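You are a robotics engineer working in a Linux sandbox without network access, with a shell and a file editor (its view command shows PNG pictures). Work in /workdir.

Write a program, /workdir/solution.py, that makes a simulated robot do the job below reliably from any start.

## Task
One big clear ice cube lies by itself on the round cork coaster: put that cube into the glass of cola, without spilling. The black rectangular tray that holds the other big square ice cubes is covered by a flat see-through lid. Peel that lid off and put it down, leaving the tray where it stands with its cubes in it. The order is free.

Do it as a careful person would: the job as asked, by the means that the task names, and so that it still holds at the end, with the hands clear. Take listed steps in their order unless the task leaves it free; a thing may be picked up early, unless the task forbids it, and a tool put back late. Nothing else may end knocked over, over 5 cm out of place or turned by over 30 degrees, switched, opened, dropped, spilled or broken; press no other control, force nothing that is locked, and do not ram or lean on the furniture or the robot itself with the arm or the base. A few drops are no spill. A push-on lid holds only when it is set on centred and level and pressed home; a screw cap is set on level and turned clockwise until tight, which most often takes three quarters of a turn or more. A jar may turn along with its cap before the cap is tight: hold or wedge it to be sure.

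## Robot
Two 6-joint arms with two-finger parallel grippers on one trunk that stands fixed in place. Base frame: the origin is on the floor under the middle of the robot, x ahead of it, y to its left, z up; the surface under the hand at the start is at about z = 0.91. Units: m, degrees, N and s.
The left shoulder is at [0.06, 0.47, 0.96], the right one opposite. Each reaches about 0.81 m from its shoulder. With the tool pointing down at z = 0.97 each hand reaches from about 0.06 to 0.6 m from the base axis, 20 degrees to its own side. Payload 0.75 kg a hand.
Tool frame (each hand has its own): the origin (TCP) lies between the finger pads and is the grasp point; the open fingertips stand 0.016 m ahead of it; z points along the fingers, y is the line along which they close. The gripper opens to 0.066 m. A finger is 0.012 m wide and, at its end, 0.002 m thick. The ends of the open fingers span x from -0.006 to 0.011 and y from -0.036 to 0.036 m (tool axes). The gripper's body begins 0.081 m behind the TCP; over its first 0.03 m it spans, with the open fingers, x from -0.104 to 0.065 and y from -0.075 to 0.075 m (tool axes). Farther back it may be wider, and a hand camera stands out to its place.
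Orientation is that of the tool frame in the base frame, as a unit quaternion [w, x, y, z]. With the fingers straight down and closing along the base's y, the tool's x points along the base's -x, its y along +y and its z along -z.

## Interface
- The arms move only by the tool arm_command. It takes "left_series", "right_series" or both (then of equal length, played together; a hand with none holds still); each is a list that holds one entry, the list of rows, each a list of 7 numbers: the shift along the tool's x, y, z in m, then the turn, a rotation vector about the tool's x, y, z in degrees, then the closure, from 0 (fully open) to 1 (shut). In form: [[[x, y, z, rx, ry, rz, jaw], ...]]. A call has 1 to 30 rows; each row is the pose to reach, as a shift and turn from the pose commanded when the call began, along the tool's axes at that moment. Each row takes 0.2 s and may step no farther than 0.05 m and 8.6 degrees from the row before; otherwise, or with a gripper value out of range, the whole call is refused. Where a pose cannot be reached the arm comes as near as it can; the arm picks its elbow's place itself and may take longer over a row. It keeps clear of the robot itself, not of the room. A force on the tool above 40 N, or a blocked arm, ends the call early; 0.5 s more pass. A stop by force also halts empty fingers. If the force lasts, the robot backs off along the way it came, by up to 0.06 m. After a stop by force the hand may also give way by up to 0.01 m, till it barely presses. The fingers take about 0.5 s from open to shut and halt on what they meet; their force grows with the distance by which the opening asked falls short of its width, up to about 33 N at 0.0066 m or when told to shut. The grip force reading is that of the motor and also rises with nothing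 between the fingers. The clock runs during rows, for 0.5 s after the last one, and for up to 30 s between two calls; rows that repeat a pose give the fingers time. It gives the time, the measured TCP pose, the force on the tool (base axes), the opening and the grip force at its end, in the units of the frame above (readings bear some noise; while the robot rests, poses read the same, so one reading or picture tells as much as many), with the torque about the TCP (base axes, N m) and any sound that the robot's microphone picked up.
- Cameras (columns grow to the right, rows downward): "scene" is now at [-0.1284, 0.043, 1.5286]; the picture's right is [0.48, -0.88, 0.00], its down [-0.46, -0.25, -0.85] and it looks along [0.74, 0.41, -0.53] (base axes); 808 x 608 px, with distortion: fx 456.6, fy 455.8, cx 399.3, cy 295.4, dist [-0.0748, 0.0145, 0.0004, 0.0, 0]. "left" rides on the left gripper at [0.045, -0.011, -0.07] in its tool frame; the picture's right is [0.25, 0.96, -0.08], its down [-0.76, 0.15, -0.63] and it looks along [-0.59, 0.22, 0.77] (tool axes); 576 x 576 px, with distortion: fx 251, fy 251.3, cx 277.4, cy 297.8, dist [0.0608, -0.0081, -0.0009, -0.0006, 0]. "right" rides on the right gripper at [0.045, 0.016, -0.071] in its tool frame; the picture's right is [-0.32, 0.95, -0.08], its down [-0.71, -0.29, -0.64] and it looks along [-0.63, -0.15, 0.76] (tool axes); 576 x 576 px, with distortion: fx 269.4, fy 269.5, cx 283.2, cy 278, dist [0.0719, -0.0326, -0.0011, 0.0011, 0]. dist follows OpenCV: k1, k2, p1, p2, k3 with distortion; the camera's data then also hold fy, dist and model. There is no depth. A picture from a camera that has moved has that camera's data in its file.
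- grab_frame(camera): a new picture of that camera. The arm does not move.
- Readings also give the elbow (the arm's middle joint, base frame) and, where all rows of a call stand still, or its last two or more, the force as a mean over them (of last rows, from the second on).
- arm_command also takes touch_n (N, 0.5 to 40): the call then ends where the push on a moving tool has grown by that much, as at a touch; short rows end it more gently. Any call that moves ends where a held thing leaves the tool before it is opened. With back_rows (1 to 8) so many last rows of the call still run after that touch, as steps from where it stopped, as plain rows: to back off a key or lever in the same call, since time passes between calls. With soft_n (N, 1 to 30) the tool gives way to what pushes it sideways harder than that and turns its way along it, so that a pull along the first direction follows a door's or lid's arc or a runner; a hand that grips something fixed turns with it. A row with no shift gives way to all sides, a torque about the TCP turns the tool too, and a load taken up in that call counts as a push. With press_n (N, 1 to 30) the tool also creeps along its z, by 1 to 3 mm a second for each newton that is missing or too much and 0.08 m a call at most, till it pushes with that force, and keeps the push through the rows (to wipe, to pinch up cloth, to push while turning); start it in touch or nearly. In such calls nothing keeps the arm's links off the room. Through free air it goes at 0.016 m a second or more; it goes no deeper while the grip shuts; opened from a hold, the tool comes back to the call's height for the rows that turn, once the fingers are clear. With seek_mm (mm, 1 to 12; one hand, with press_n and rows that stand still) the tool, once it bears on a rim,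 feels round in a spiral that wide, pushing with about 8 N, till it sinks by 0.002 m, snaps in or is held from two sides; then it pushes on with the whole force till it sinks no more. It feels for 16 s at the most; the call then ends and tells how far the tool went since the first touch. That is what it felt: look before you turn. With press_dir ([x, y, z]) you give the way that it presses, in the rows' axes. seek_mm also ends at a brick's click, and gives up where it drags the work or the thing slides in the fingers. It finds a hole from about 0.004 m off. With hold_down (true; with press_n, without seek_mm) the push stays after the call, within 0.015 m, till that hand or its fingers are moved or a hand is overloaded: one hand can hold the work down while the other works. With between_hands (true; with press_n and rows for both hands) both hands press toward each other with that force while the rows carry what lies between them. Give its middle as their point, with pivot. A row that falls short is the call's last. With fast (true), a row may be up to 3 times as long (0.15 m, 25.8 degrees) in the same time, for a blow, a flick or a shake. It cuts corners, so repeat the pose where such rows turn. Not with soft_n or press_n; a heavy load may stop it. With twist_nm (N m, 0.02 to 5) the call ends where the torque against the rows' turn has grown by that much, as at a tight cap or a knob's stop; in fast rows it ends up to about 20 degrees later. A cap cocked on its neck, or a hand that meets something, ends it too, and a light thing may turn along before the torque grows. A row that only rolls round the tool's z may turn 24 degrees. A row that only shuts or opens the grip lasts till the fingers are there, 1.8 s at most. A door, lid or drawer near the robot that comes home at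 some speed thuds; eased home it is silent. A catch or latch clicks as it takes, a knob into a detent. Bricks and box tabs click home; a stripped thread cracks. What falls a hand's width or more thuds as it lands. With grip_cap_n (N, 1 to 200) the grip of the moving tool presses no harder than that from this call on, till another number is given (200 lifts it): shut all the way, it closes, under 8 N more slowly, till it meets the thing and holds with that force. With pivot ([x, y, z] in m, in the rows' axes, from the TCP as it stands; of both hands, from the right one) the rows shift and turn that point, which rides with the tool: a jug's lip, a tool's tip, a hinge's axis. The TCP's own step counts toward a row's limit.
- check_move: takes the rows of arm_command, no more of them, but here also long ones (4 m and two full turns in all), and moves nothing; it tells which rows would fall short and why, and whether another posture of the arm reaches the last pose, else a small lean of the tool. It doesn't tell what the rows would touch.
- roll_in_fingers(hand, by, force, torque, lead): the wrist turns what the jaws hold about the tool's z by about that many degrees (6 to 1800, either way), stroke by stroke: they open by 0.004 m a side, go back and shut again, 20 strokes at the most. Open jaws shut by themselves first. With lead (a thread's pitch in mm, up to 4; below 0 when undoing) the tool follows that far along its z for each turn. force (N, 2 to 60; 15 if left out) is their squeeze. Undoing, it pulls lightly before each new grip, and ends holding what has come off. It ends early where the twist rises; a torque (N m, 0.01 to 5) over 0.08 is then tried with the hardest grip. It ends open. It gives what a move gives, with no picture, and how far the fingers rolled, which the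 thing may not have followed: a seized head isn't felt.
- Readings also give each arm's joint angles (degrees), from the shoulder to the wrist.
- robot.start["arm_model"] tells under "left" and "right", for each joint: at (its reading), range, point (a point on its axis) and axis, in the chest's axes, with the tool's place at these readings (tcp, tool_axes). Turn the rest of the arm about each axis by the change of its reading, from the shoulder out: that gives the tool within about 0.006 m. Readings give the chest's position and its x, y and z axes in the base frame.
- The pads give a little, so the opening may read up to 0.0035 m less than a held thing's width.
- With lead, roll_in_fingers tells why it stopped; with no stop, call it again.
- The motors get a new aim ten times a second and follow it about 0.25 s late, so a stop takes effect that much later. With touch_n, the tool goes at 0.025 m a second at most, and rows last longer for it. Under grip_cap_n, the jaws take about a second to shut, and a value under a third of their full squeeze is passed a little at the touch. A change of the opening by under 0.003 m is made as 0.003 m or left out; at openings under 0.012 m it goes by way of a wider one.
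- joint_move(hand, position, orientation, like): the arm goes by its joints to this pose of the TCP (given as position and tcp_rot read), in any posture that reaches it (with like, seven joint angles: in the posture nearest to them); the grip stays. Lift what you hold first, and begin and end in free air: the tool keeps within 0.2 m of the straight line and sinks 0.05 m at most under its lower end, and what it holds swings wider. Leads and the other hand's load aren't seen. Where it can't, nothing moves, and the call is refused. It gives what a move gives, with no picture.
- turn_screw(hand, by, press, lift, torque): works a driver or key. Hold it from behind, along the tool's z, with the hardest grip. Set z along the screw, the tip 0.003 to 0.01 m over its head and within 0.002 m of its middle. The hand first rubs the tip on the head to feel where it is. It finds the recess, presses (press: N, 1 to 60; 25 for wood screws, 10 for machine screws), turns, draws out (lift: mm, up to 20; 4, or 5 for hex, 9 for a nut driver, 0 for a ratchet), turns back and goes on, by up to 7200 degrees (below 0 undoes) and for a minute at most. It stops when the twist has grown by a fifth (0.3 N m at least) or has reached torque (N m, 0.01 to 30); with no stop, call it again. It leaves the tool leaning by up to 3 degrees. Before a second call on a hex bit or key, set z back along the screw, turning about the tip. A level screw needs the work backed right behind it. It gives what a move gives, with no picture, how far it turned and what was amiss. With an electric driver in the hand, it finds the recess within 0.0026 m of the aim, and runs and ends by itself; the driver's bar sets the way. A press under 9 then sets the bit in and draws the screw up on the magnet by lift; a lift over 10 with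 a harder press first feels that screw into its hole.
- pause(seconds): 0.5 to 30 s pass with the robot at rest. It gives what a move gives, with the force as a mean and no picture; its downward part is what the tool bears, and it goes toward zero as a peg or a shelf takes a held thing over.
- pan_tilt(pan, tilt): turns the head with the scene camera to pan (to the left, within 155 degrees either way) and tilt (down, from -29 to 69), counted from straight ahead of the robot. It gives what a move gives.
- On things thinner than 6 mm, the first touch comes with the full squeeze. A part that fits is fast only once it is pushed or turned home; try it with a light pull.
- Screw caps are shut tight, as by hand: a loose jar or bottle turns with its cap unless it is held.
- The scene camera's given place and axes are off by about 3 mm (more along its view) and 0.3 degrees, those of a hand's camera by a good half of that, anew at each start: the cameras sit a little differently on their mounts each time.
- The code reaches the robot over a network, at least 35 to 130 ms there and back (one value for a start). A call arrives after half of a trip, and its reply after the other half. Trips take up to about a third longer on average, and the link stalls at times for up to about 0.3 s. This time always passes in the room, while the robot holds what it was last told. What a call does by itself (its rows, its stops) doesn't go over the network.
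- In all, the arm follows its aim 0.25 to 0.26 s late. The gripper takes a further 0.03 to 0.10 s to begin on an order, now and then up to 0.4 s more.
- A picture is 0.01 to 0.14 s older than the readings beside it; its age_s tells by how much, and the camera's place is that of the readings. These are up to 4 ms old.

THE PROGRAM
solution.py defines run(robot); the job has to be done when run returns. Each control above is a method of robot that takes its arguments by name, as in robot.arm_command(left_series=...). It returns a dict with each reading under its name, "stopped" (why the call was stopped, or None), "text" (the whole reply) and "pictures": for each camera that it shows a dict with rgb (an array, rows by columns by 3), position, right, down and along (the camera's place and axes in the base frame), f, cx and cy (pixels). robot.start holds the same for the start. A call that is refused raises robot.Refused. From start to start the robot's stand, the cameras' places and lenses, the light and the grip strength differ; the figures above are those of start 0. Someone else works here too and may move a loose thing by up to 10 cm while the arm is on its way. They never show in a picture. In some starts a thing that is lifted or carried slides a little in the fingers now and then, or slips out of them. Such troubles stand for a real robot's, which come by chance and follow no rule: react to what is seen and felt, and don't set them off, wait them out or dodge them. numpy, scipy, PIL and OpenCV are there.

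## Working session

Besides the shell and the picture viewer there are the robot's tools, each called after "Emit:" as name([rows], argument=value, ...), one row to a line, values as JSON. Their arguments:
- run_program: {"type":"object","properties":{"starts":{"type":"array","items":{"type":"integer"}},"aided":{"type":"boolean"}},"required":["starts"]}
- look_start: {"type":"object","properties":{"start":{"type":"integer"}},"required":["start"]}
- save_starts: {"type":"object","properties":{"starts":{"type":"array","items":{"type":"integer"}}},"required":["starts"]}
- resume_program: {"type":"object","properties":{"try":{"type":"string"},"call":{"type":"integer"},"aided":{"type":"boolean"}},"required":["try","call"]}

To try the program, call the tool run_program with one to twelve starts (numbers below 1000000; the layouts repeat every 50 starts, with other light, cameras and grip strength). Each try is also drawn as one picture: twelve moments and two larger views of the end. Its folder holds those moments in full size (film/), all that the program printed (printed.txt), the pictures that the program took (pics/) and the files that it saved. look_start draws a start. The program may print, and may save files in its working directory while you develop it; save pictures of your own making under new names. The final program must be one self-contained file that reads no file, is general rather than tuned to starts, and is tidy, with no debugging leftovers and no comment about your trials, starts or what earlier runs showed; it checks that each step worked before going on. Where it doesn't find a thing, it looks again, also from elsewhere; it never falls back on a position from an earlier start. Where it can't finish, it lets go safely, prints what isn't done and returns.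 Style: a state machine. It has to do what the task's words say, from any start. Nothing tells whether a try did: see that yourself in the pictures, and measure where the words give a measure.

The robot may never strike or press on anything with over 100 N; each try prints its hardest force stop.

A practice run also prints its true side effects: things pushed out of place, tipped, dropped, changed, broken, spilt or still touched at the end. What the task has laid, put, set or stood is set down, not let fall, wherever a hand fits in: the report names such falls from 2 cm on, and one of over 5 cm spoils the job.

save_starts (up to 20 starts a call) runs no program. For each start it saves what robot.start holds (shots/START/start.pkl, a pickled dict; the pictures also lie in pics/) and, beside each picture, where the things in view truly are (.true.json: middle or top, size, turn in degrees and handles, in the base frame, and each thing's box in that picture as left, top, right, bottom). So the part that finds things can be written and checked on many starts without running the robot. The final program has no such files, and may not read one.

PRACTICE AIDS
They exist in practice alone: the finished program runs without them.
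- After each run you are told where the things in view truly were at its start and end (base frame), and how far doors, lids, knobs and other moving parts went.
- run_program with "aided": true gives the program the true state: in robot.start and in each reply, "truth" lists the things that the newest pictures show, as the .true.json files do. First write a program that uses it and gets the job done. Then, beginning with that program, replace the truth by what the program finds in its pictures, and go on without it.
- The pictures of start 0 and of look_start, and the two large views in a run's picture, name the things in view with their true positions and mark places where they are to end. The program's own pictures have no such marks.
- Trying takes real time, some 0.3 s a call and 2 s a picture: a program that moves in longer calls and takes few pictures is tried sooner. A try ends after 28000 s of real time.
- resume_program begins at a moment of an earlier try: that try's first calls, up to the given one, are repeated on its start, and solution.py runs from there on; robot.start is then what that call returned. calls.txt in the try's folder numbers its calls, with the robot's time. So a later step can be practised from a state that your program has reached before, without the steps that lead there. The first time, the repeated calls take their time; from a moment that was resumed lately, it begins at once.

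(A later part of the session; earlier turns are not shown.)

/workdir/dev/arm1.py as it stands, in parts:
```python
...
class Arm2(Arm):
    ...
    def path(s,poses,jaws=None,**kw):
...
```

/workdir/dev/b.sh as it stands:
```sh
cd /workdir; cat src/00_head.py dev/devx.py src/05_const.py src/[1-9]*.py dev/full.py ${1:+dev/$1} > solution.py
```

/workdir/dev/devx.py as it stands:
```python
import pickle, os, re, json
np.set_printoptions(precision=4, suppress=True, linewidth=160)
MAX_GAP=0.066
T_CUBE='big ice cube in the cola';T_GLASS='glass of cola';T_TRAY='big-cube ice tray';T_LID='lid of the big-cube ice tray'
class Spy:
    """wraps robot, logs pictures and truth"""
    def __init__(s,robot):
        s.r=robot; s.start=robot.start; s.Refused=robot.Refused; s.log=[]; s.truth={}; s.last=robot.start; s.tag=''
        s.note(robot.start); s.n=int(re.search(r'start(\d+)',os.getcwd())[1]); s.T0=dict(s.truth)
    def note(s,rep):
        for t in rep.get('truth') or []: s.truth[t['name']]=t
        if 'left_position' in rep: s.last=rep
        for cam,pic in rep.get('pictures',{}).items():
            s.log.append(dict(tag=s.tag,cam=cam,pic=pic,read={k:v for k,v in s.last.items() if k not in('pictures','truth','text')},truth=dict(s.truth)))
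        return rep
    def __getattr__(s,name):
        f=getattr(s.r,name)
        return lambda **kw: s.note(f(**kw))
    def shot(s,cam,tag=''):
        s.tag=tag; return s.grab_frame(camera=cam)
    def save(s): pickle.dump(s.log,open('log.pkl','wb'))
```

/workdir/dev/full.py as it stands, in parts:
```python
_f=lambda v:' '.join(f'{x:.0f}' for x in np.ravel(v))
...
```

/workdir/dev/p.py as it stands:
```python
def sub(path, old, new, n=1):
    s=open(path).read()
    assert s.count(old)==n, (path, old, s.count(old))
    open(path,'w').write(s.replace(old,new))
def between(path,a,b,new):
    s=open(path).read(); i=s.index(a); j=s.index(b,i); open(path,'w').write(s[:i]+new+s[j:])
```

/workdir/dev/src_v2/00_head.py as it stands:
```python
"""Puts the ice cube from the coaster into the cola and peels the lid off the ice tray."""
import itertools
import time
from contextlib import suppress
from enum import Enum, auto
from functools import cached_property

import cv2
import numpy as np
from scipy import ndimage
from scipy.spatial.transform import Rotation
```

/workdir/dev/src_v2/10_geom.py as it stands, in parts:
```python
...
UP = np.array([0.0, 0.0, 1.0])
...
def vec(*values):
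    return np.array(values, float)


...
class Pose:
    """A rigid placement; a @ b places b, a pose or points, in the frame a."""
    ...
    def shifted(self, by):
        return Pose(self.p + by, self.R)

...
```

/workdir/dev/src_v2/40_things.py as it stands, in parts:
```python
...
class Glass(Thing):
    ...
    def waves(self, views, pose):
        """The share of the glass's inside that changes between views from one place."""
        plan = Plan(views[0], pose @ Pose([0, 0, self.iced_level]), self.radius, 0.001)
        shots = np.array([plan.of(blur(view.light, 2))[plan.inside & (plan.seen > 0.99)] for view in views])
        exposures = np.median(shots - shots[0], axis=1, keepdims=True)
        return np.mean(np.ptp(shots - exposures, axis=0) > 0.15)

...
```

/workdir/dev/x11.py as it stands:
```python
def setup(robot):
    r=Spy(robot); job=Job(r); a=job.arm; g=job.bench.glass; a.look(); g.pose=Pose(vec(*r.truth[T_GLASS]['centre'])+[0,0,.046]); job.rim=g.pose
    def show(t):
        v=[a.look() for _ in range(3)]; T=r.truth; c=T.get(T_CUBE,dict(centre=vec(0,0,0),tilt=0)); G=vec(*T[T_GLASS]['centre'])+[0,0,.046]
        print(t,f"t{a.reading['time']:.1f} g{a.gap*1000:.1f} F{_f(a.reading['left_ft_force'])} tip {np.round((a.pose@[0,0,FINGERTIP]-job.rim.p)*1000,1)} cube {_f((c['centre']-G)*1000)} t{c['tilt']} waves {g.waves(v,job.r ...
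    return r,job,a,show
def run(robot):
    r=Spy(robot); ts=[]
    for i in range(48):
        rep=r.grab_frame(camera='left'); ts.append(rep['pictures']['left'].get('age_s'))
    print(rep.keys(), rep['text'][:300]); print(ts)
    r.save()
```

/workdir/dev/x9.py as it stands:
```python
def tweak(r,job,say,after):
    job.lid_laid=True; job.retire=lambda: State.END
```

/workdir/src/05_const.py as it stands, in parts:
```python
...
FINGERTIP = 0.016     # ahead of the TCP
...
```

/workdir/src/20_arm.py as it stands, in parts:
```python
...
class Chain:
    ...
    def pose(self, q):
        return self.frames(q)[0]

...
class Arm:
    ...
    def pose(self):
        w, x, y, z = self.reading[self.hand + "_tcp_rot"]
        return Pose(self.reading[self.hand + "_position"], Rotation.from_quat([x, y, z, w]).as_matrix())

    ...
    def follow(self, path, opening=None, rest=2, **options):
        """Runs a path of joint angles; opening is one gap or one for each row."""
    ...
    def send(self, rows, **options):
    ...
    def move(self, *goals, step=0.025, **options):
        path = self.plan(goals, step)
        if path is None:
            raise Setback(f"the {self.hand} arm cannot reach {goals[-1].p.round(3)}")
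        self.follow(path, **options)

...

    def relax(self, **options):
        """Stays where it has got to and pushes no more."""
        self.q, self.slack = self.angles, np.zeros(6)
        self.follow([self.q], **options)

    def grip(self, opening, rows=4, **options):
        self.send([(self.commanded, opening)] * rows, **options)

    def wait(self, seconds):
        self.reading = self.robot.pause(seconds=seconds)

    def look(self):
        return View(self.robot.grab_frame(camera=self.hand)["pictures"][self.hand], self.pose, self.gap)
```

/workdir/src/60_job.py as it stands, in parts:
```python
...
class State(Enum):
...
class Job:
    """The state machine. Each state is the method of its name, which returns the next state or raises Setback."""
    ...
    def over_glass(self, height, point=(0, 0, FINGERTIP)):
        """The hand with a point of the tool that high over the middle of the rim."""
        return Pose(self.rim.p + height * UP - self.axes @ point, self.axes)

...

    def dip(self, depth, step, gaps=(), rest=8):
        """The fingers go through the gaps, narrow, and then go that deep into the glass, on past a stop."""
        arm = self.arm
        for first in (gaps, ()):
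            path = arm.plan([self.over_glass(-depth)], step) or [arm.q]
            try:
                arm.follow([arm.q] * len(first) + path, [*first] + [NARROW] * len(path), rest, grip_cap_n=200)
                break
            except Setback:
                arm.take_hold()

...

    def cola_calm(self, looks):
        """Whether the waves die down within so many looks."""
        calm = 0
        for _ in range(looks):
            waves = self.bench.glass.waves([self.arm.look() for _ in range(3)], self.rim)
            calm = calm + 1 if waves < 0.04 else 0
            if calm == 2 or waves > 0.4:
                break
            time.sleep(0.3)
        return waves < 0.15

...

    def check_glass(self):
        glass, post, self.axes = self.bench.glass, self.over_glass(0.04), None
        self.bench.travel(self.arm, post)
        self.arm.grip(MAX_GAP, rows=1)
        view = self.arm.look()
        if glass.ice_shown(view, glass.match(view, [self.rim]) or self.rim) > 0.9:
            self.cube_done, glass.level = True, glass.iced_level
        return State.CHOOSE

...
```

View /workdir/pics/z.png

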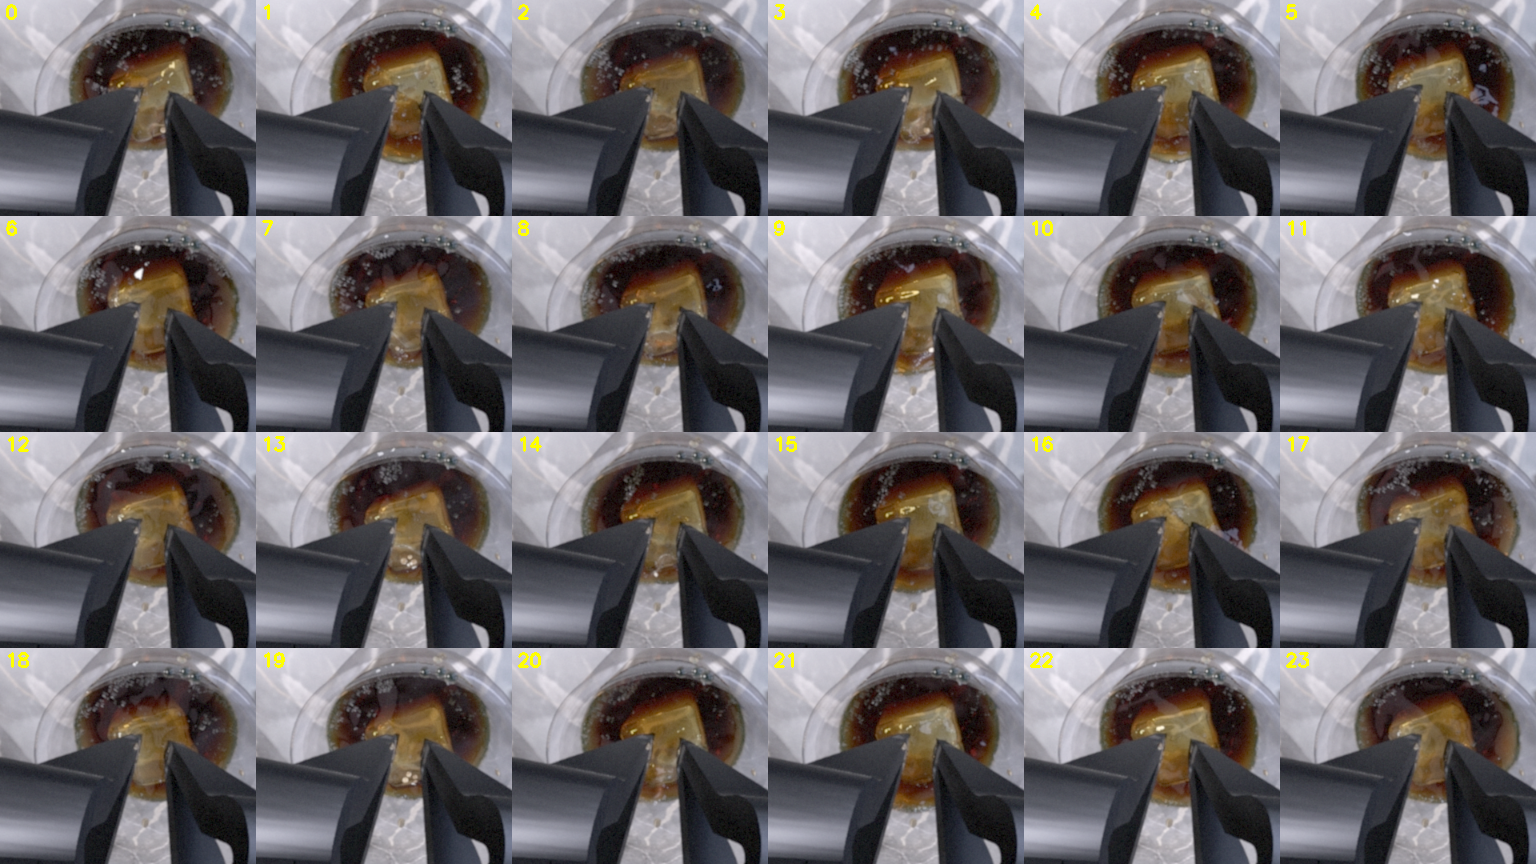

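```bash
cd /workdir && grep -n "grip_cap_n" dev/*.py | grep -v "=200\|=12" | cut -c1-220; for f in dev/x1.py dev/x2.py dev/x3.py; do echo "== $f"; cut -c1-220 $f | head -30; done
```

```text
dev/e21.py:16:        a.grip(0,rows=6,grip_cap_n=cap); say('shut')
== dev/x1.py


_f=lambda v:' '.join(f'{x:.0f}' for x in np.ravel(v))
def instrument(r,job):
    out=open('say.txt','w'); st={'s':''}
    def say(t): print(f"{job.arm.reading['time']:4.0f} {st['s']:12s} {t}",file=out,flush=True)
    def tp(n,top=1):
        t=r.truth[n]; return Pose(vec(*t['centre'][:2],t['foot_top_z'][top]),rot_z(wrap(t['yaw'],180)))
    def status():
        a=job.arm; T=r.truth; s=f"g{a.gap*1000:.1f} el{np.degrees(a.q[2]):.0f}"
        try:
            if 'lid' in st['s'] or 'tray' in st['s']:
                t0=r.T0[T_TRAY]; F=Pose(np.array(t0['centre'])+[0,0,.0255],rot_z(wrap(t0['yaw'],180)))
                loc=lambda n,F: f"{_f(F.inv()@T[n]['centre']*1000)} y{wrap(T[n]['yaw']-heading(F.R[:,0]),180):.0f} t{T[n]['tilt']} [{_f((np.array(T[n]['foot_top_z'])-F.p[2])*1000)}]"
                s+=f" tip {_f(job.frame.inv()@(a.pose@[0,-a.gap/2,.016])*1000)} | tray {loc(T_TRAY,F)} | lid {loc(T_LID,job.frame if st['s']=='lay_lid' else F)}"
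            else:
                c=T[T_CUBE]; s+=f" cube in tool {_f(a.pose.inv()@c['centre']*1000)} y{wrap(c['yaw']-heading(a.pose.R[:,1]),90):.0f} t{c['tilt']} lean {np.degrees(np.arccos(-a.pose.R[2,2])):.0f} | cube-rim {_f((vec(*c['ce
        except Exception as e: pass
        return s
    for S in State:
        n=S.name.lower()
        if hasattr(job,n):
            def w(f=getattr(job,n),n=n):
                st['s']=r.tag=n
                try: return f()
                except Exception as e: say(f'!!! {e!r}'[:200]); raise
            setattr(job,n,w)
    def after(obj,name,msg):
        f=getattr(obj,name)
        def w(*a,**k):
== dev/x2.py


_f=lambda v:' '.join(f'{x:.0f}' for x in np.ravel(v))
def instrument(r,job):
    out=open('say.txt','w'); st={'s':''}
    def say(t): print(f"{job.arm.reading['time']:4.0f} {st['s']:12s} {t}",file=out,flush=True)
    def tp(n,top=1):
        t=r.truth[n]; return Pose(vec(*t['centre'][:2],t['foot_top_z'][top]),rot_z(wrap(t['yaw'],180)))
    def status():
        a=job.arm; T=r.truth; s=f"g{a.gap*1000:.1f} el{np.degrees(a.q[2]):.0f}"
        try:
            if 'lid' in st['s'] or 'tray' in st['s']:
                t0=r.T0[T_TRAY]; F=Pose(np.array(t0['centre'])+[0,0,.0255],rot_z(wrap(t0['yaw'],180)))
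                loc=lambda n,F: f"{_f(F.inv()@T[n]['centre']*1000)} y{wrap(T[n]['yaw']-heading(F.R[:,0]),180):.0f} t{T[n]['tilt']} [{_f((np.array(T[n]['foot_top_z'])-F.p[2])*1000)}]"
                s+=f" tip {_f(job.frame.inv()@(a.pose@[0,-a.gap/2,.016])*1000)} | tray {loc(T_TRAY,F)} | lid {loc(T_LID,job.frame if st['s']=='lay_lid' else F)}"
            else:
                c=T[T_CUBE]; s+=f" cube in tool {_f(a.pose.inv()@c['centre']*1000)} y{wrap(c['yaw']-heading(a.pose.R[:,1]),90):.0f} t{c['tilt']} lean {np.degrees(np.arccos(-a.pose.R[2,2])):.0f} | cube-rim {_f((vec(*c['ce
        except Exception as e: pass
        return s
    for S in State:
        n=S.name.lower()
        if hasattr(job,n):
            def w(f=getattr(job,n),n=n):
                st['s']=r.tag=n
                try: return f()
                except Exception as e: say(f'!!! {e!r}'[:200]); raise
            setattr(job,n,w)
    def after(obj,name,msg):
        f=getattr(obj,name)
        def w(*a,**k):
== dev/x3.py
def tweak(r,job,say,after):
    job.lid_done=True
    def m(v,s,views,pose):
        A=np.array([[*(vec(*e['truth'][T_CUBE]['centre'])-e['truth'][T_GLASS]['centre'])[:2]*1000,e['truth'][T_CUBE]['tilt']] for e in r.log[-3:]])
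        return f"waves {v:.2f} ({_f(A.mean(0))}~{np.ptp(A[:,:2],axis=0).max():.0f})"
    after(Glass,'waves',m)
    job.retire=lambda: State.END
```

```bash
cd /workdir && ls runs/060_start733; for d in runs/0[2-5]*; do [ -f $d/say.txt ] && grep -q waves $d/say.txt && echo -n "${d#runs/} $(grep -o 'waves [0-9.]*' $d/say.txt | awk '{printf "%s ", substr($2,2)}' | cut -c1-40)| " | sed 's/_start/:/'; done; echo; grep -l "release\|slosh\|waves" dev/e*.py dev/r*.py dev/t*.py; cut -c1-200 dev/e22.py | head -40
```

```text
calls.txt
film
film.png
log.pkl
pics
printed.txt
say.txt
solution.py
041:250 .44 .00 .00 .00 | 041:251 .05 .03 .00 .00 .00 | 041:262 .20 .01 .00 .00 | 041:334 .32 .00 .00 .00 | 041:351 .17 .06 .07 .06 .06 .20 .08 .04 .01 .00 | 041:453 .06 .00 .00 .00 | 041:455 .27 .02 .00 .00 | 041:457 .27 .05 .01 .00 .00 | 041:458 .75 .13 .02 .01 .00 .00 | 041:460 .01 .00 .00 | 041:461 .66 .07 .03 .02 .02 .02 .01 .03 .02 .03 | 042:251 .00 .00 | 042:334 .00 .00 | 042:351 .00 .00 | 042:453 .00 .00 | 042:461 .01 .46 .00 .00 | 042:465 .00 .00 | 042:469 .00 .00 | 042:472 .00 .00 | 044:474 .65 .64 .61 .95 .60 .96 .70 .00 | 045:262 .00 .00 | 045:269 .00 .00 | 045:452 .00 .00 | 045:474 .00 .00 | 045:506 .00 .00 | 045:513 .00 .00 | 048:507 .03 .58 .00 .00 | 048:524 .00 .00 | 048:532 .00 .00 | 049:500 .00 .00 | 050:607 .00 .00 | 050:608 .00 .00 | 050:610 .00 .00 | 050:611 .00 .00 | 050:614 .00 .00 | 050:618 .00 .00 | 050:620 .75 .01 .01 | 050:622 .00 .00 | 054:616 .00 .00 .00 | 054:620 .02 .00 .00 | 055:622 .00 .00 .00 | 056:715 .00 .00 .00 | 056:721 .48 .55 .56 .61 .00 .00 | 056:723 .02 .00 .00 | 056:726 .00 .00 .00 | 056:727 .00 .00 .00 | 056:728 .00 .00 .00 | 056:730 .00 .00 .00 | 056:731 .37 .01 | 056:733 .50 .28 .00 .00 .00 | 056:735 .00 .00 .00 | 056:736 .01 .00 .00 | 056:737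 .00 .00 .00 | 
def run(robot):
    r=Spy(robot); a=Arm(r,'left'); b=Arm(r,'right'); T=r.truth; tray=Tray()
    t=T[T_TRAY]; F=Pose(np.array(t['centre'])+[0,0,.0255],rot_z(t['yaw'])); ty=t['yaw']; P=F
    a.take_hold(); b.take_hold(); k=r.n//50
    f=lambda v:' '.join(f'{x:.0f}' for x in np.ravel(v))
    def loc(n):
        t=T[n]; return f"{f(F.inv()@t['centre']*1000)} y{t['yaw']-ty:.0f} t{t['tilt']} [{f((np.array(t['foot_top_z'])-F.p[2])*1000)}]"
    def say(t): print(f"{a.reading['time']:.0f}s tip {f(P.inv()@(a.pose@[0,-a.gap/2,.016])*1000)} g{a.gap*1000:.1f} | tray {loc(T_TRAY)} | lid {loc(T_LID)} | {t}",file=open('say.txt','a'))
    def at(x,z,L,g=0,y=0):
        R=tool_axes(0,L,90); return P@Pose(vec(x,y,z)/1000-R@[0,-g/2,.016],R)
    try:
        spot=F@vec(-.02,-.25,.10); d=spot-b.chain.shoulder; rr=np.hypot(*d[:2]); spot[:2]=b.chain.shoulder[:2]+d[:2]*min(1,.66/rr)
        b.swing(b.chain.posture(Pose(spot,tool_axes(heading(F.p-spot),50))))
        a.swing(a.chain.posture(at(-140,130,55)))
        for x,z in((-120,45),(-112,-5)):
            a.move(at(x,z,55,.066)); r.tag='tray'; P=tray.match(a.look(),[P]); say(f'{tray.score:.2f}')
        r.tag='side'; v=b.look(); O0=tray.match(v,[F],.012); O0=O=tray.match(v,[O0],.004); say(f'obs {tray.score:.2f}')
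        def lift():
            nonlocal O
            O,sc=fit(b.look(),tray.shape,O,.004,1.5); D=O0.inv()@O
            h=[(D@vec(x,0,0))[2]*1000 for x in(-.08,.08)]
            say(f"obs {sc:.2f} {f(D.p*1000)} lift {f(h)}"); return max(h)
        xw=[-78,-80,-79][k%3]
        a.move(at(-100,-15,55,.03),opening=.03,step=.008); a.move(at(xw,-15,55,.03),step=.003); say('wall')
        for z in(-3,3,9,15):
            a.move(at(xw,z,55,.03),step=.0015); say('rise')
        a.move(at(-67,10,55,.03),step=.003); say('in')
        a.move(at(-66,16,55),opening=0,rest=4); say('shut'); r.tag='peel'; a.look(); r.tag='side'
        a.move(at(-58,30,55),at(-47,38,52),at(-35,42,50),step=.003)
        path=[(-35,z,50) for z in(47,51,55,59)]+[(-18,61,50),(0,63,50)]+[(0,z,50) for z in(70,75,80,85,90)]+[(2,96,50),(5,102,52),(9,108,55),(15,114,58),(24,120,62),(34,127,66),(42,136,70),(45,148,70)
        for p in path:
            a.move(at(*p),step=.002)
            for i in range(15):
                if lift()<7: break
                a.reading=r.pause(seconds=6)
            if p[1] in(59,90,120,165): r.tag='peel'; a.look(); r.tag='side'
        gy=(F.inv()@T[T_GLASS]['centre'])[1]*1000+160
        a.move(at(30,200,60),at(-20,200,50,y=gy),step=.015); say('over')
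        P=F@Pose((-.03,gy/1000,-.051))
        for x,z,L in((10,135,50),(0,110,48),(-25,85,45),(-50,55,43),(-65,30,42),(-72,15,42)):
```

```bash
cd /workdir && cat > dev/x11h.py <<'E'
def setup(robot,gap=.012):
    r=Spy(robot); job=Job(r); a=job.arm; g=job.bench.glass; a.look(); g.pose=Pose(vec(*r.truth[T_GLASS]['centre'])+[0,0,.046]); job.rim=g.pose; S=dict(g=gap)
    def show(t):
        v=[a.look() for _ in range(3)]; T=r.truth; G=vec(*T[T_GLASS]['centre'])+[0,0,.046]; c=T.get(T_CUBE,dict(centre=G,tilt=0))
        print(t,f"t{a.reading['time']:.0f} g{a.gap*1000:.0f} F{a.reading['left_ft_force'][2]:.0f} tip {_f((a.pose@[0,0,FINGERTIP]-job.rim.p)*1000)} c {_f((c['centre']-G)*1000)} t{c['tilt']} w{g.waves(v,job.rim):.2f}",end=' | ')
    def go(up=0,gap=None,rows=1,rest=8,x=0,**k):
        if gap is not None: S['g']=gap
        R=[[x*min(1,(i+1)/rows)/1000,0,-up*min(1,(i+1)/rows)/1000,0,0,0,1-S['g']/.066] for i in range(rows+rest)]
        a.reading=r.arm_command(left_series=[R],**k); show('STOP' if a.reading['stopped'] else '')
    return r,job,a,show,go
E
cat > dev/xx.sh <<'E'
cd /workdir; (cat dev/x11h.py; echo "def run(robot):"; echo "    r,job,a,show,go=setup(robot)"; echo "    $1"; echo "    r.save()") > dev/x11.py; sh dev/b.sh x11.py
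E
sh dev/xx.sh "go(rest=29);go(rest=29);go(rest=29);go(gap=0,rest=20);go(gap=.024,rest=20);go(gap=.012);[go(3,rows=3,rest=12) for _ in range(10)]"
```

```text
(no output)
```

Emit:
resume_program(try="060_start733", call=26, aided=true)

```text
start 733: the program ran to its end; ended at 124 s after 65 calls; force stops 0; side effects: none; picture: runs/062_start733/film.png
truly, at the start (base frame, m): big ice cube in the cola middle [0.431, -0.112, 0.936], turned -103.0 degrees; glass of cola middle [0.488, 0.309, 0.955], turned -87.0 degrees; big-cube ice tray middle [0.549, 0.095, 0.935], turned 2.0 degrees; lid of the big-cube ice tray middle [0.549, 0.095, 0.959], turned 2.0 degrees; lid of the spare ice tray middle [0.658, -0.421, 0.96], turned -84.0 degrees; spare ice tray middle [0.658, -0.421, 0.935], turned -84.0 degrees; coaster middle [0.431, -0.112, 0.912], turned -103.0 degrees
truly, at the end (base frame, m): glass of cola middle [0.486, 0.308, 0.955], turned -86.0 degrees; big-cube ice tray middle [0.549, 0.095, 0.935], turned 2.0 degrees; lid of the big-cube ice tray middle [0.549, 0.095, 0.959], turned 2.0 degrees; left unit drawer middle [0.504, 0.416, 0.779], slid to 0.0 (shut 0.0, open 0.475); lid of the spare ice tray middle [0.658, -0.421, 0.96], turned -84.0 degrees; coaster middle [0.431, -0.112, 0.912], turned -103.0 degrees; spare ice tray middle [0.658, -0.421, 0.935], turned -84.0 degrees
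truly, parts that move: left unit drawer slides from 0 (shut) to 475 (open) mm: 0 at the start, 0 to 0 on the way, 0 at the end
 t60 g12 F-2 tip 4 -3 -34 c 0 0 0 t0 w0.56 |  t66 g12 F-3 tip 4 -3 -34 c 0 0 0 t0 w0.61 |  t73 g12 F-3 tip 4 -3 -34 c 0 0 0 t0 w0.55 |  t78 g0 F-3 tip 4 -3 -34 c 0 0 0 t0 w0.01 |  t83 g24 F-2 tip 4 -2 -34 c 0 0 0 t0 w0.00 |  t86 g12 F-5 tip 4 -2 -34 c 0 0 0 t0 w0.00 |  t90 g12 F-7 tip 4 -2 -32 c 0 0 0 t0 w0.00 |  t94 g12 F-1 tip 4 -2 -30 c 0 0 0 t0 w0.00 |  t97 g12 F-7 tip 4 -2 -30 c 0 0 0 t0 w0.00 |  t101 g12 F-7 tip 4 -2 -27 c 0 0 0 t0 w0.00 |  t105 g12 F-8 tip 4 -2 -24 c 0 0 0 t0 w0.00 |  t109 g12 F-8 tip 3 -2 -24 c 0 0 0 t0 w0.00 |  t112 g12 F-7 tip 3 -2 -21 c 0 0 0 t0 w0.00 |  t116 g12 F-8 tip 3 -2 -20 c 0 0 0 t0 w0.00 |  t120 g12 F-7 tip 3 -2 -16 c 0 0 0 t0 w0.00 |  t124 g12 F-8 tip 3 -2 -13 c 0 0 0 t0 w0.00 |
```

Emit:
resume_program(try="060_start769", call=26, aided=true)

```text
start 769: the program ran to its end; ended at 127 s after 65 calls; force stops 0; side effects: the hand isn't clear of drink ice; picture: runs/063_start769/film.png
truly, at the start (base frame, m): big ice cube in the cola middle [0.538, -0.059, 0.938], turned -88.0 degrees; glass of cola middle [0.543, 0.367, 0.958], turned -87.0 degrees; big-cube ice tray middle [0.632, 0.146, 0.937], turned 6.0 degrees; lid of the big-cube ice tray middle [0.632, 0.146, 0.962], turned 6.0 degrees
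truly, at the end (base frame, m): glass of cola middle [0.542, 0.367, 0.958], turned -87.0 degrees; big-cube ice tray middle [0.632, 0.146, 0.937], turned 6.0 degrees; lid of the big-cube ice tray middle [0.632, 0.146, 0.962], turned 6.0 degrees; left unit drawer middle [0.566, 0.463, 0.781], slid to 0.0 (shut 0.0, open 0.475); coaster middle [0.538, -0.059, 0.914], turned -88.0 degrees
truly, parts that move: top drawer unit drawer slides from 0 (shut) to 475 (open) mm: 0 at the start, 0 to 0 on the way, 0 at the end; second drawer unit drawer slides from 0 (shut) to 475 (open) mm: 0 at the start, 0 to 0 on the way, 0 at the end; left unit drawer slides from 0 (shut) to 475 (open) mm: 0 at the start, 0 to 0 on the way, 0 at the end
 t59 g12 F1 tip 3 -1 -35 c 5 0 -56 t180 w0.01 |  t66 g12 F2 tip 3 -1 -35 c 5 0 -56 t180 w0.00 |  t73 g12 F2 tip 3 -1 -35 c 5 0 -56 t180 w0.00 |  t78 g0 F-0 tip 2 -1 -35 c 5 1 -56 t179 w0.00 |  t83 g24 F0 tip 2 -1 -34 c 3 -7 -56 t180 w0.00 |  t86 g12 F0 tip 2 -1 -34 c 3 -6 -56 t180 w0.00 |  t90 g12 F-7 tip 1 -1 -33 c 2 -5 -54 t177 w0.00 |  t94 g12 F-8 tip 1 -1 -30 c 4 -5 -52 t176 w0.00 |  t98 g12 F-8 tip 1 -1 -27 c 4 -5 -48 t175 w0.00 |  t102 g12 F-8 tip 2 -1 -23 c 4 -5 -45 t177 w0.00 |  t106 g12 F-7 tip 2 -1 -19 c 4 -4 -42 t173 w0.00 |  t110 g12 F-6 tip 1 -1 -17 c 4 -4 -42 t173 w0.00 |  t114 g12 F-9 tip 1 -1 -15 c 4 -4 -42 t173 w0.00 |  t118 g12 F-8 tip 1 -1 -12 c 4 -4 -42 t173 w0.00 |  t122 g12 F-8 tip 1 -1 -8 c 4 -4 -42 t173 w0.00 |  t126 g12 F-9 tip 1 -1 -4 c 4 -4 -42 t173 w0.00 |
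```

```bash
cd /workdir && sh dev/xx.sh "show('');[go(gap=0,rest=6) for _ in range(4)]"; grep -n "arm_command" runs/060_start733/calls.txt | sed -n '14,24p' | cut -d: -f2 | cut -d' ' -f1,2 | tr '\n' ';'; echo; grep -n "arm_command" runs/060_start769/calls.txt | sed -n '14,24p' | cut -d: -f2 | cut -d' ' -f1,2 | tr '\n' ';'
```

```text
22 50.4;26 53.0;30 56.1;34 58.7;38 61.8;42 64.3;43 69.5;47 72.7;51 75.4;55 78.4;59 81.0;
22 49.3;26 52.1;30 55.2;34 58.0;38 61.1;42 64.1;43 69.7;47 73.1;51 75.9;55 79.1;59 82.0;
```

Emit:
resume_program(try="056_start721", call=27, aided=true)

```text
start 721: the program ran to its end; ended at 63 s after 20 calls; force stops 0; side effects: drink ice is still touched; picture: runs/064_start721/film.png
truly, at the start (base frame, m): big ice cube in the cola middle [0.411, -0.084, 0.942], turned -104.0 degrees; glass of cola middle [0.485, 0.32, 0.962], turned -75.0 degrees; big-cube ice tray middle [0.515, 0.118, 0.941], turned 1.0 degrees; lid of the big-cube ice tray middle [0.515, 0.118, 0.966], turned 1.0 degrees; lid of the spare ice tray middle [0.614, -0.4, 0.966], turned -85.0 degrees; spare ice tray middle [0.614, -0.4, 0.941], turned -85.0 degrees; coaster middle [0.411, -0.084, 0.919], turned -104.0 degrees; right unit drawer middle [0.496, -0.624, 0.785], slid to 0.0 (shut 0.0, open 0.475)
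truly, at the end (base frame, m): glass of cola middle [0.485, 0.321, 0.962], turned -76.0 degrees; big-cube ice tray middle [0.515, 0.118, 0.941], turned 1.0 degrees; lid of the big-cube ice tray middle [0.515, 0.118, 0.966], turned 1.0 degrees; left unit drawer middle [0.476, 0.44, 0.785], slid to 0.0 (shut 0.0, open 0.475); lid of the spare ice tray middle [0.614, -0.4, 0.966], turned -85.0 degrees; spare ice tray middle [0.614, -0.4, 0.941], turned -85.0 degrees; coaster middle [0.411, -0.084, 0.919], turned -104.0 degrees
truly, parts that move: right unit drawer slides from 0 (shut) to 475 (open) mm: 0 at the start, 0 to 0 on the way, 0 at the end; left unit drawer slides from 0 (shut) to 475 (open) mm: 0 at the start, 0 to 0 on the way, 0 at the end
 t52 g12 F24 tip 4 0 -35 c 0 0 0 t0 w0.53 |  t55 g0 F24 tip 5 0 -36 c 0 0 0 t0 w0.54 |  t57 g0 F24 tip 5 0 -36 c 0 0 0 t0 w0.60 |  t60 g0 F23 tip 5 0 -36 c 0 0 0 t0 w0.56 |  t62 g0 F24 tip 5 0 -36 c 0 0 0 t0 w0.55 |
```

Emit:
resume_program(try="060_start769", call=22, aided=true)

```text
start 769: the program ran to its end; ended at 59 s after 20 calls; force stops 0; side effects: drink ice is still touched; picture: runs/065_start769/film.png
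truly, at the start (base frame, m): big ice cube in the cola middle [0.538, -0.059, 0.938], turned -88.0 degrees; glass of cola middle [0.543, 0.367, 0.958], turned -87.0 degrees; big-cube ice tray middle [0.632, 0.146, 0.937], turned 6.0 degrees; lid of the big-cube ice tray middle [0.632, 0.146, 0.962], turned 6.0 degrees
truly, at the end (base frame, m): glass of cola middle [0.542, 0.367, 0.958], turned -87.0 degrees; big-cube ice tray middle [0.632, 0.146, 0.937], turned 6.0 degrees; left unit drawer middle [0.566, 0.463, 0.781], slid to 0.0 (shut 0.0, open 0.475); lid of the big-cube ice tray middle [0.632, 0.146, 0.962], turned 6.0 degrees; coaster middle [0.538, -0.059, 0.914], turned -88.0 degrees
truly, parts that move: top drawer unit drawer slides from 0 (shut) to 475 (open) mm: 0 at the start, 0 to 0 on the way, 0 at the end; second drawer unit drawer slides from 0 (shut) to 475 (open) mm: 0 at the start, 0 to 0 on the way, 0 at the end; left unit drawer slides from 0 (shut) to 475 (open) mm: 0 at the start, 0 to 0 on the way, 0 at the end
 t49 g12 F14 tip 2 -1 -35 c 5 0 -56 t180 w0.52 |  t52 g0 F11 tip 2 -1 -35 c 5 2 -56 t180 w0.67 |  t54 g0 F12 tip 2 -1 -35 c 5 2 -56 t180 w0.61 |  t56 g0 F12 tip 2 -1 -35 c 5 2 -56 t180 w0.65 |  t59 g0 F11 tip 2 -1 -35 c 5 2 -56 t180 w0.67 |
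```

Emit:
resume_program(try="060_start733", call=47, aided=true)

```text
start 733: the program ran to its end; ended at 82 s after 20 calls; force stops 0; side effects: drink ice is still touched; something was spilt; picture: runs/066_start733/film.png
truly, at the start (base frame, m): big ice cube in the cola middle [0.431, -0.112, 0.936], turned -103.0 degrees; glass of cola middle [0.488, 0.309, 0.955], turned -87.0 degrees; big-cube ice tray middle [0.549, 0.095, 0.935], turned 2.0 degrees; lid of the big-cube ice tray middle [0.549, 0.095, 0.959], turned 2.0 degrees; lid of the spare ice tray middle [0.658, -0.421, 0.96], turned -84.0 degrees; spare ice tray middle [0.658, -0.421, 0.935], turned -84.0 degrees; coaster middle [0.431, -0.112, 0.912], turned -103.0 degrees
truly, at the end (base frame, m): glass of cola middle [0.486, 0.308, 0.955], turned -86.0 degrees; big-cube ice tray middle [0.549, 0.095, 0.935], turned 2.0 degrees; lid of the big-cube ice tray middle [0.549, 0.095, 0.959], turned 2.0 degrees; left unit drawer middle [0.504, 0.416, 0.779], slid to 0.0 (shut 0.0, open 0.475); coaster middle [0.431, -0.112, 0.912], turned -103.0 degrees; lid of the spare ice tray middle [0.658, -0.421, 0.96], turned -84.0 degrees; spare ice tray middle [0.658, -0.421, 0.935], turned -84.0 degrees
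truly, parts that move: left unit drawer slides from 0 (shut) to 475 (open) mm: 0 at the start, 0 to 0 on the way, 0 at the end
 t73 g12 F22 tip 4 -3 -35 c 0 0 0 t0 w0.56 |  t75 g0 F22 tip 4 -3 -35 c 0 0 0 t0 w0.51 |  t77 g0 F22 tip 4 -3 -35 c 0 0 0 t0 w0.51 |  t80 g0 F22 tip 4 -3 -35 c 0 0 0 t0 w0.54 |  t82 g0 F22 tip 4 -3 -35 c 0 0 0 t0 w0.51 |
```

```bash
cd /workdir && for d in runs/060*; do echo -n "${d#runs/060_start} $(grep -m1 waves $d/say.txt | cut -c19-) | "; done; cat >> dev/x11h.py <<'E'
def ease(a,go,mm):
    z=a.pose.p[2]
    for _ in range(12):
        f=a.reading['left_ft_force'][2]
        if a.pose.p[2]-z>mm/1000: break
        go(6 if f>8 else 3,rest=1)
E
sh dev/xx.sh "ease(a,go,1.2);[go(rest=6) for _ in range(4)]"
```

```text
721 waves 0.00 (-2 2 90~0) | 731 waves 0.00 (-9 4 90~0) | 733 waves 0.53 (6 -1 90~0) | 735 waves 0.00 (2 -8 90~0) | 750 waves 0.00 (7 2 90~0) | 751 waves 0.00 (-4 -1 56~0) | 752 waves 0.00 (-4 -7 90~0) | 754 waves 0.02 (1 -4 0~0) | 769 waves 0.64 (5 0 180~0) | 770 waves 0.01 (4 -3 90~0) | 774 waves 0.00 (8 -2 90~0) | 777 waves 0.00 (8 -1 90~0) | 
```

Emit:
resume_program(try="060_start769", call=22, aided=true)

```text
start 769: the program ran to its end; ended at 64 s after 33 calls; force stops 0; side effects: drink ice is still touched; picture: runs/067_start769/film.png
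truly, at the start (base frame, m): big ice cube in the cola middle [0.538, -0.059, 0.938], turned -88.0 degrees; glass of cola middle [0.543, 0.367, 0.958], turned -87.0 degrees; big-cube ice tray middle [0.632, 0.146, 0.937], turned 6.0 degrees; lid of the big-cube ice tray middle [0.632, 0.146, 0.962], turned 6.0 degrees
truly, at the end (base frame, m): glass of cola middle [0.542, 0.367, 0.958], turned -87.0 degrees; big-cube ice tray middle [0.632, 0.146, 0.937], turned 6.0 degrees; left unit drawer middle [0.566, 0.463, 0.781], slid to 0.0 (shut 0.0, open 0.475); lid of the big-cube ice tray middle [0.632, 0.146, 0.962], turned 6.0 degrees; coaster middle [0.538, -0.059, 0.914], turned -88.0 degrees
truly, parts that move: left unit drawer slides from 0 (shut) to 475 (open) mm: 0 at the start, 0 to 0 on the way, 0 at the end
 t50 g12 F0 tip 1 -0 -35 c 4 0 -56 t180 w0.59 |  t52 g12 F-3 tip -0 -0 -35 c 4 0 -56 t180 w0.58 |  t53 g12 F-6 tip -0 -0 -35 c 4 0 -56 t180 w0.72 |  t55 g12 F-6 tip -1 0 -32 c 6 1 -52 t172 w0.00 |  t57 g12 F-6 tip -1 0 -32 c 6 1 -52 t172 w0.00 |  t59 g12 F-7 tip -1 0 -32 c 6 1 -52 t172 w0.00 |  t62 g12 F-6 tip -1 0 -32 c 6 1 -52 t172 w0.00 |  t64 g12 F-6 tip -1 0 -32 c 6 1 -52 t172 w0.00 |
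```

Emit:
resume_program(try="060_start733", call=22, aided=true)

```text
start 733: the program ran to its end; ended at 65 s after 37 calls; force stops 0; side effects: drink ice is still touched; picture: runs/068_start733/film.png
truly, at the start (base frame, m): big ice cube in the cola middle [0.431, -0.112, 0.936], turned -103.0 degrees; glass of cola middle [0.488, 0.309, 0.955], turned -87.0 degrees; big-cube ice tray middle [0.549, 0.095, 0.935], turned 2.0 degrees; lid of the big-cube ice tray middle [0.549, 0.095, 0.959], turned 2.0 degrees; lid of the spare ice tray middle [0.658, -0.421, 0.96], turned -84.0 degrees; spare ice tray middle [0.658, -0.421, 0.935], turned -84.0 degrees; coaster middle [0.431, -0.112, 0.912], turned -103.0 degrees
truly, at the end (base frame, m): glass of cola middle [0.486, 0.308, 0.955], turned -86.0 degrees; big-cube ice tray middle [0.549, 0.095, 0.935], turned 2.0 degrees; lid of the big-cube ice tray middle [0.549, 0.095, 0.959], turned 2.0 degrees; left unit drawer middle [0.504, 0.416, 0.779], slid to 0.0 (shut 0.0, open 0.475); coaster middle [0.431, -0.112, 0.912], turned -103.0 degrees; lid of the spare ice tray middle [0.658, -0.421, 0.96], turned -84.0 degrees; spare ice tray middle [0.658, -0.421, 0.935], turned -84.0 degrees
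truly, parts that move: window handle turns from 0 (shut) to 90 (open) degrees: 0 at the start, 0 to 0 on the way, 0 at the end; left unit drawer slides from 0 (shut) to 475 (open) mm: 0 at the start, 0 to 0 on the way, 0 at the end; top drawer unit drawer slides from 0 (shut) to 475 (open) mm: 0 at the start, 0 to 0 on the way, 0 at the end; second drawer unit drawer slides from 0 (shut) to 475 (open) mm: 0 at the start, 0 to 0 on the way, 0 at the end
 t51 g12 F6 tip 2 -2 -35 c 6 -1 -55 t90 w0.52 |  t53 g12 F1 tip 1 -2 -34 c 6 -1 -55 t90 w0.51 |  t54 g12 F-3 tip 0 -1 -34 c 6 -1 -55 t90 w0.53 |  t55 g12 F-6 tip 0 -1 -34 c 7 -1 -54 t88 w0.53 |  t56 g12 F-5 tip -0 -1 -32 c 7 -1 -52 t85 w0.02 |  t58 g12 F-6 tip -0 -1 -32 c 7 -1 -52 t85 w0.00 |  t61 g12 F-4 tip -0 -1 -32 c 7 -1 -52 t85 w0.00 |  t63 g12 F-6 tip -0 -1 -32 c 7 -1 -52 t85 w0.00 |  t65 g12 F-6 tip -0 -1 -32 c 7 -1 -52 t85 w0.00 |
```

```bash
cd /workdir && python3 - <<'E'
import sys; sys.path.insert(0,'dev')
from p import *
J='src/60_job.py'
between('src/20_arm.py',"    def relax(self","    def grip(self",'''    def lift_off(self, height):
        """Stops pushing down and leads the command up in small steps until the hand has truly risen that far."""
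        floor = self.pose.p[2]
        self.q, self.slack = self.angles, np.zeros(6)
        self.follow([self.q], rest=0)
        for _ in range(12):
            if self.pose.p[2] - floor > height:
                break
            self.send([(self.commanded.shifted(0.002 * UP), self.opening)])
        self.q = self.angles

''')
sub(J,"gaps=(), rest=8):","gaps=()):")
sub(J,"len(path), rest, grip_cap_n=200)","len(path), grip_cap_n=200)")
between(J,"    def cola_calm(self","    def check_glass",'''    def cola_calms(self):
        """Watches the cola until it is still, or until the waves prove to last."""
        waves = []
        for _ in range(7):
            waves.append(self.bench.glass.waves([self.arm.look() for _ in range(3)], self.rim))
            if len(waves) > 1 and (max(waves[-2:]) < 0.04 or min(waves[-2:]) > 0.4):
                break
            time.sleep(0.3)
        return waves[-1] < 0.15

    def calm_cola(self):
        """Keeps the cube under, just off the bottom, until the cola is calm; then lets it up slowly."""
        for rounds_left in reversed(range(8)):
            self.arm.lift_off(0.002)
            self.arm.wait(1)
            if self.cola_calms() or not rounds_left:
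                self.dip(0.004, 0.001)
                if self.cola_calms() or not rounds_left:
                    break
            self.dip(0.042, 0.01)
        self.arm.move(self.over_glass(0.015), step=0.008)
        return State.CHECK_GLASS

''')
E
sh dev/b.sh x9.py && python3 -c "import solution"
```

```text
(no output)
```

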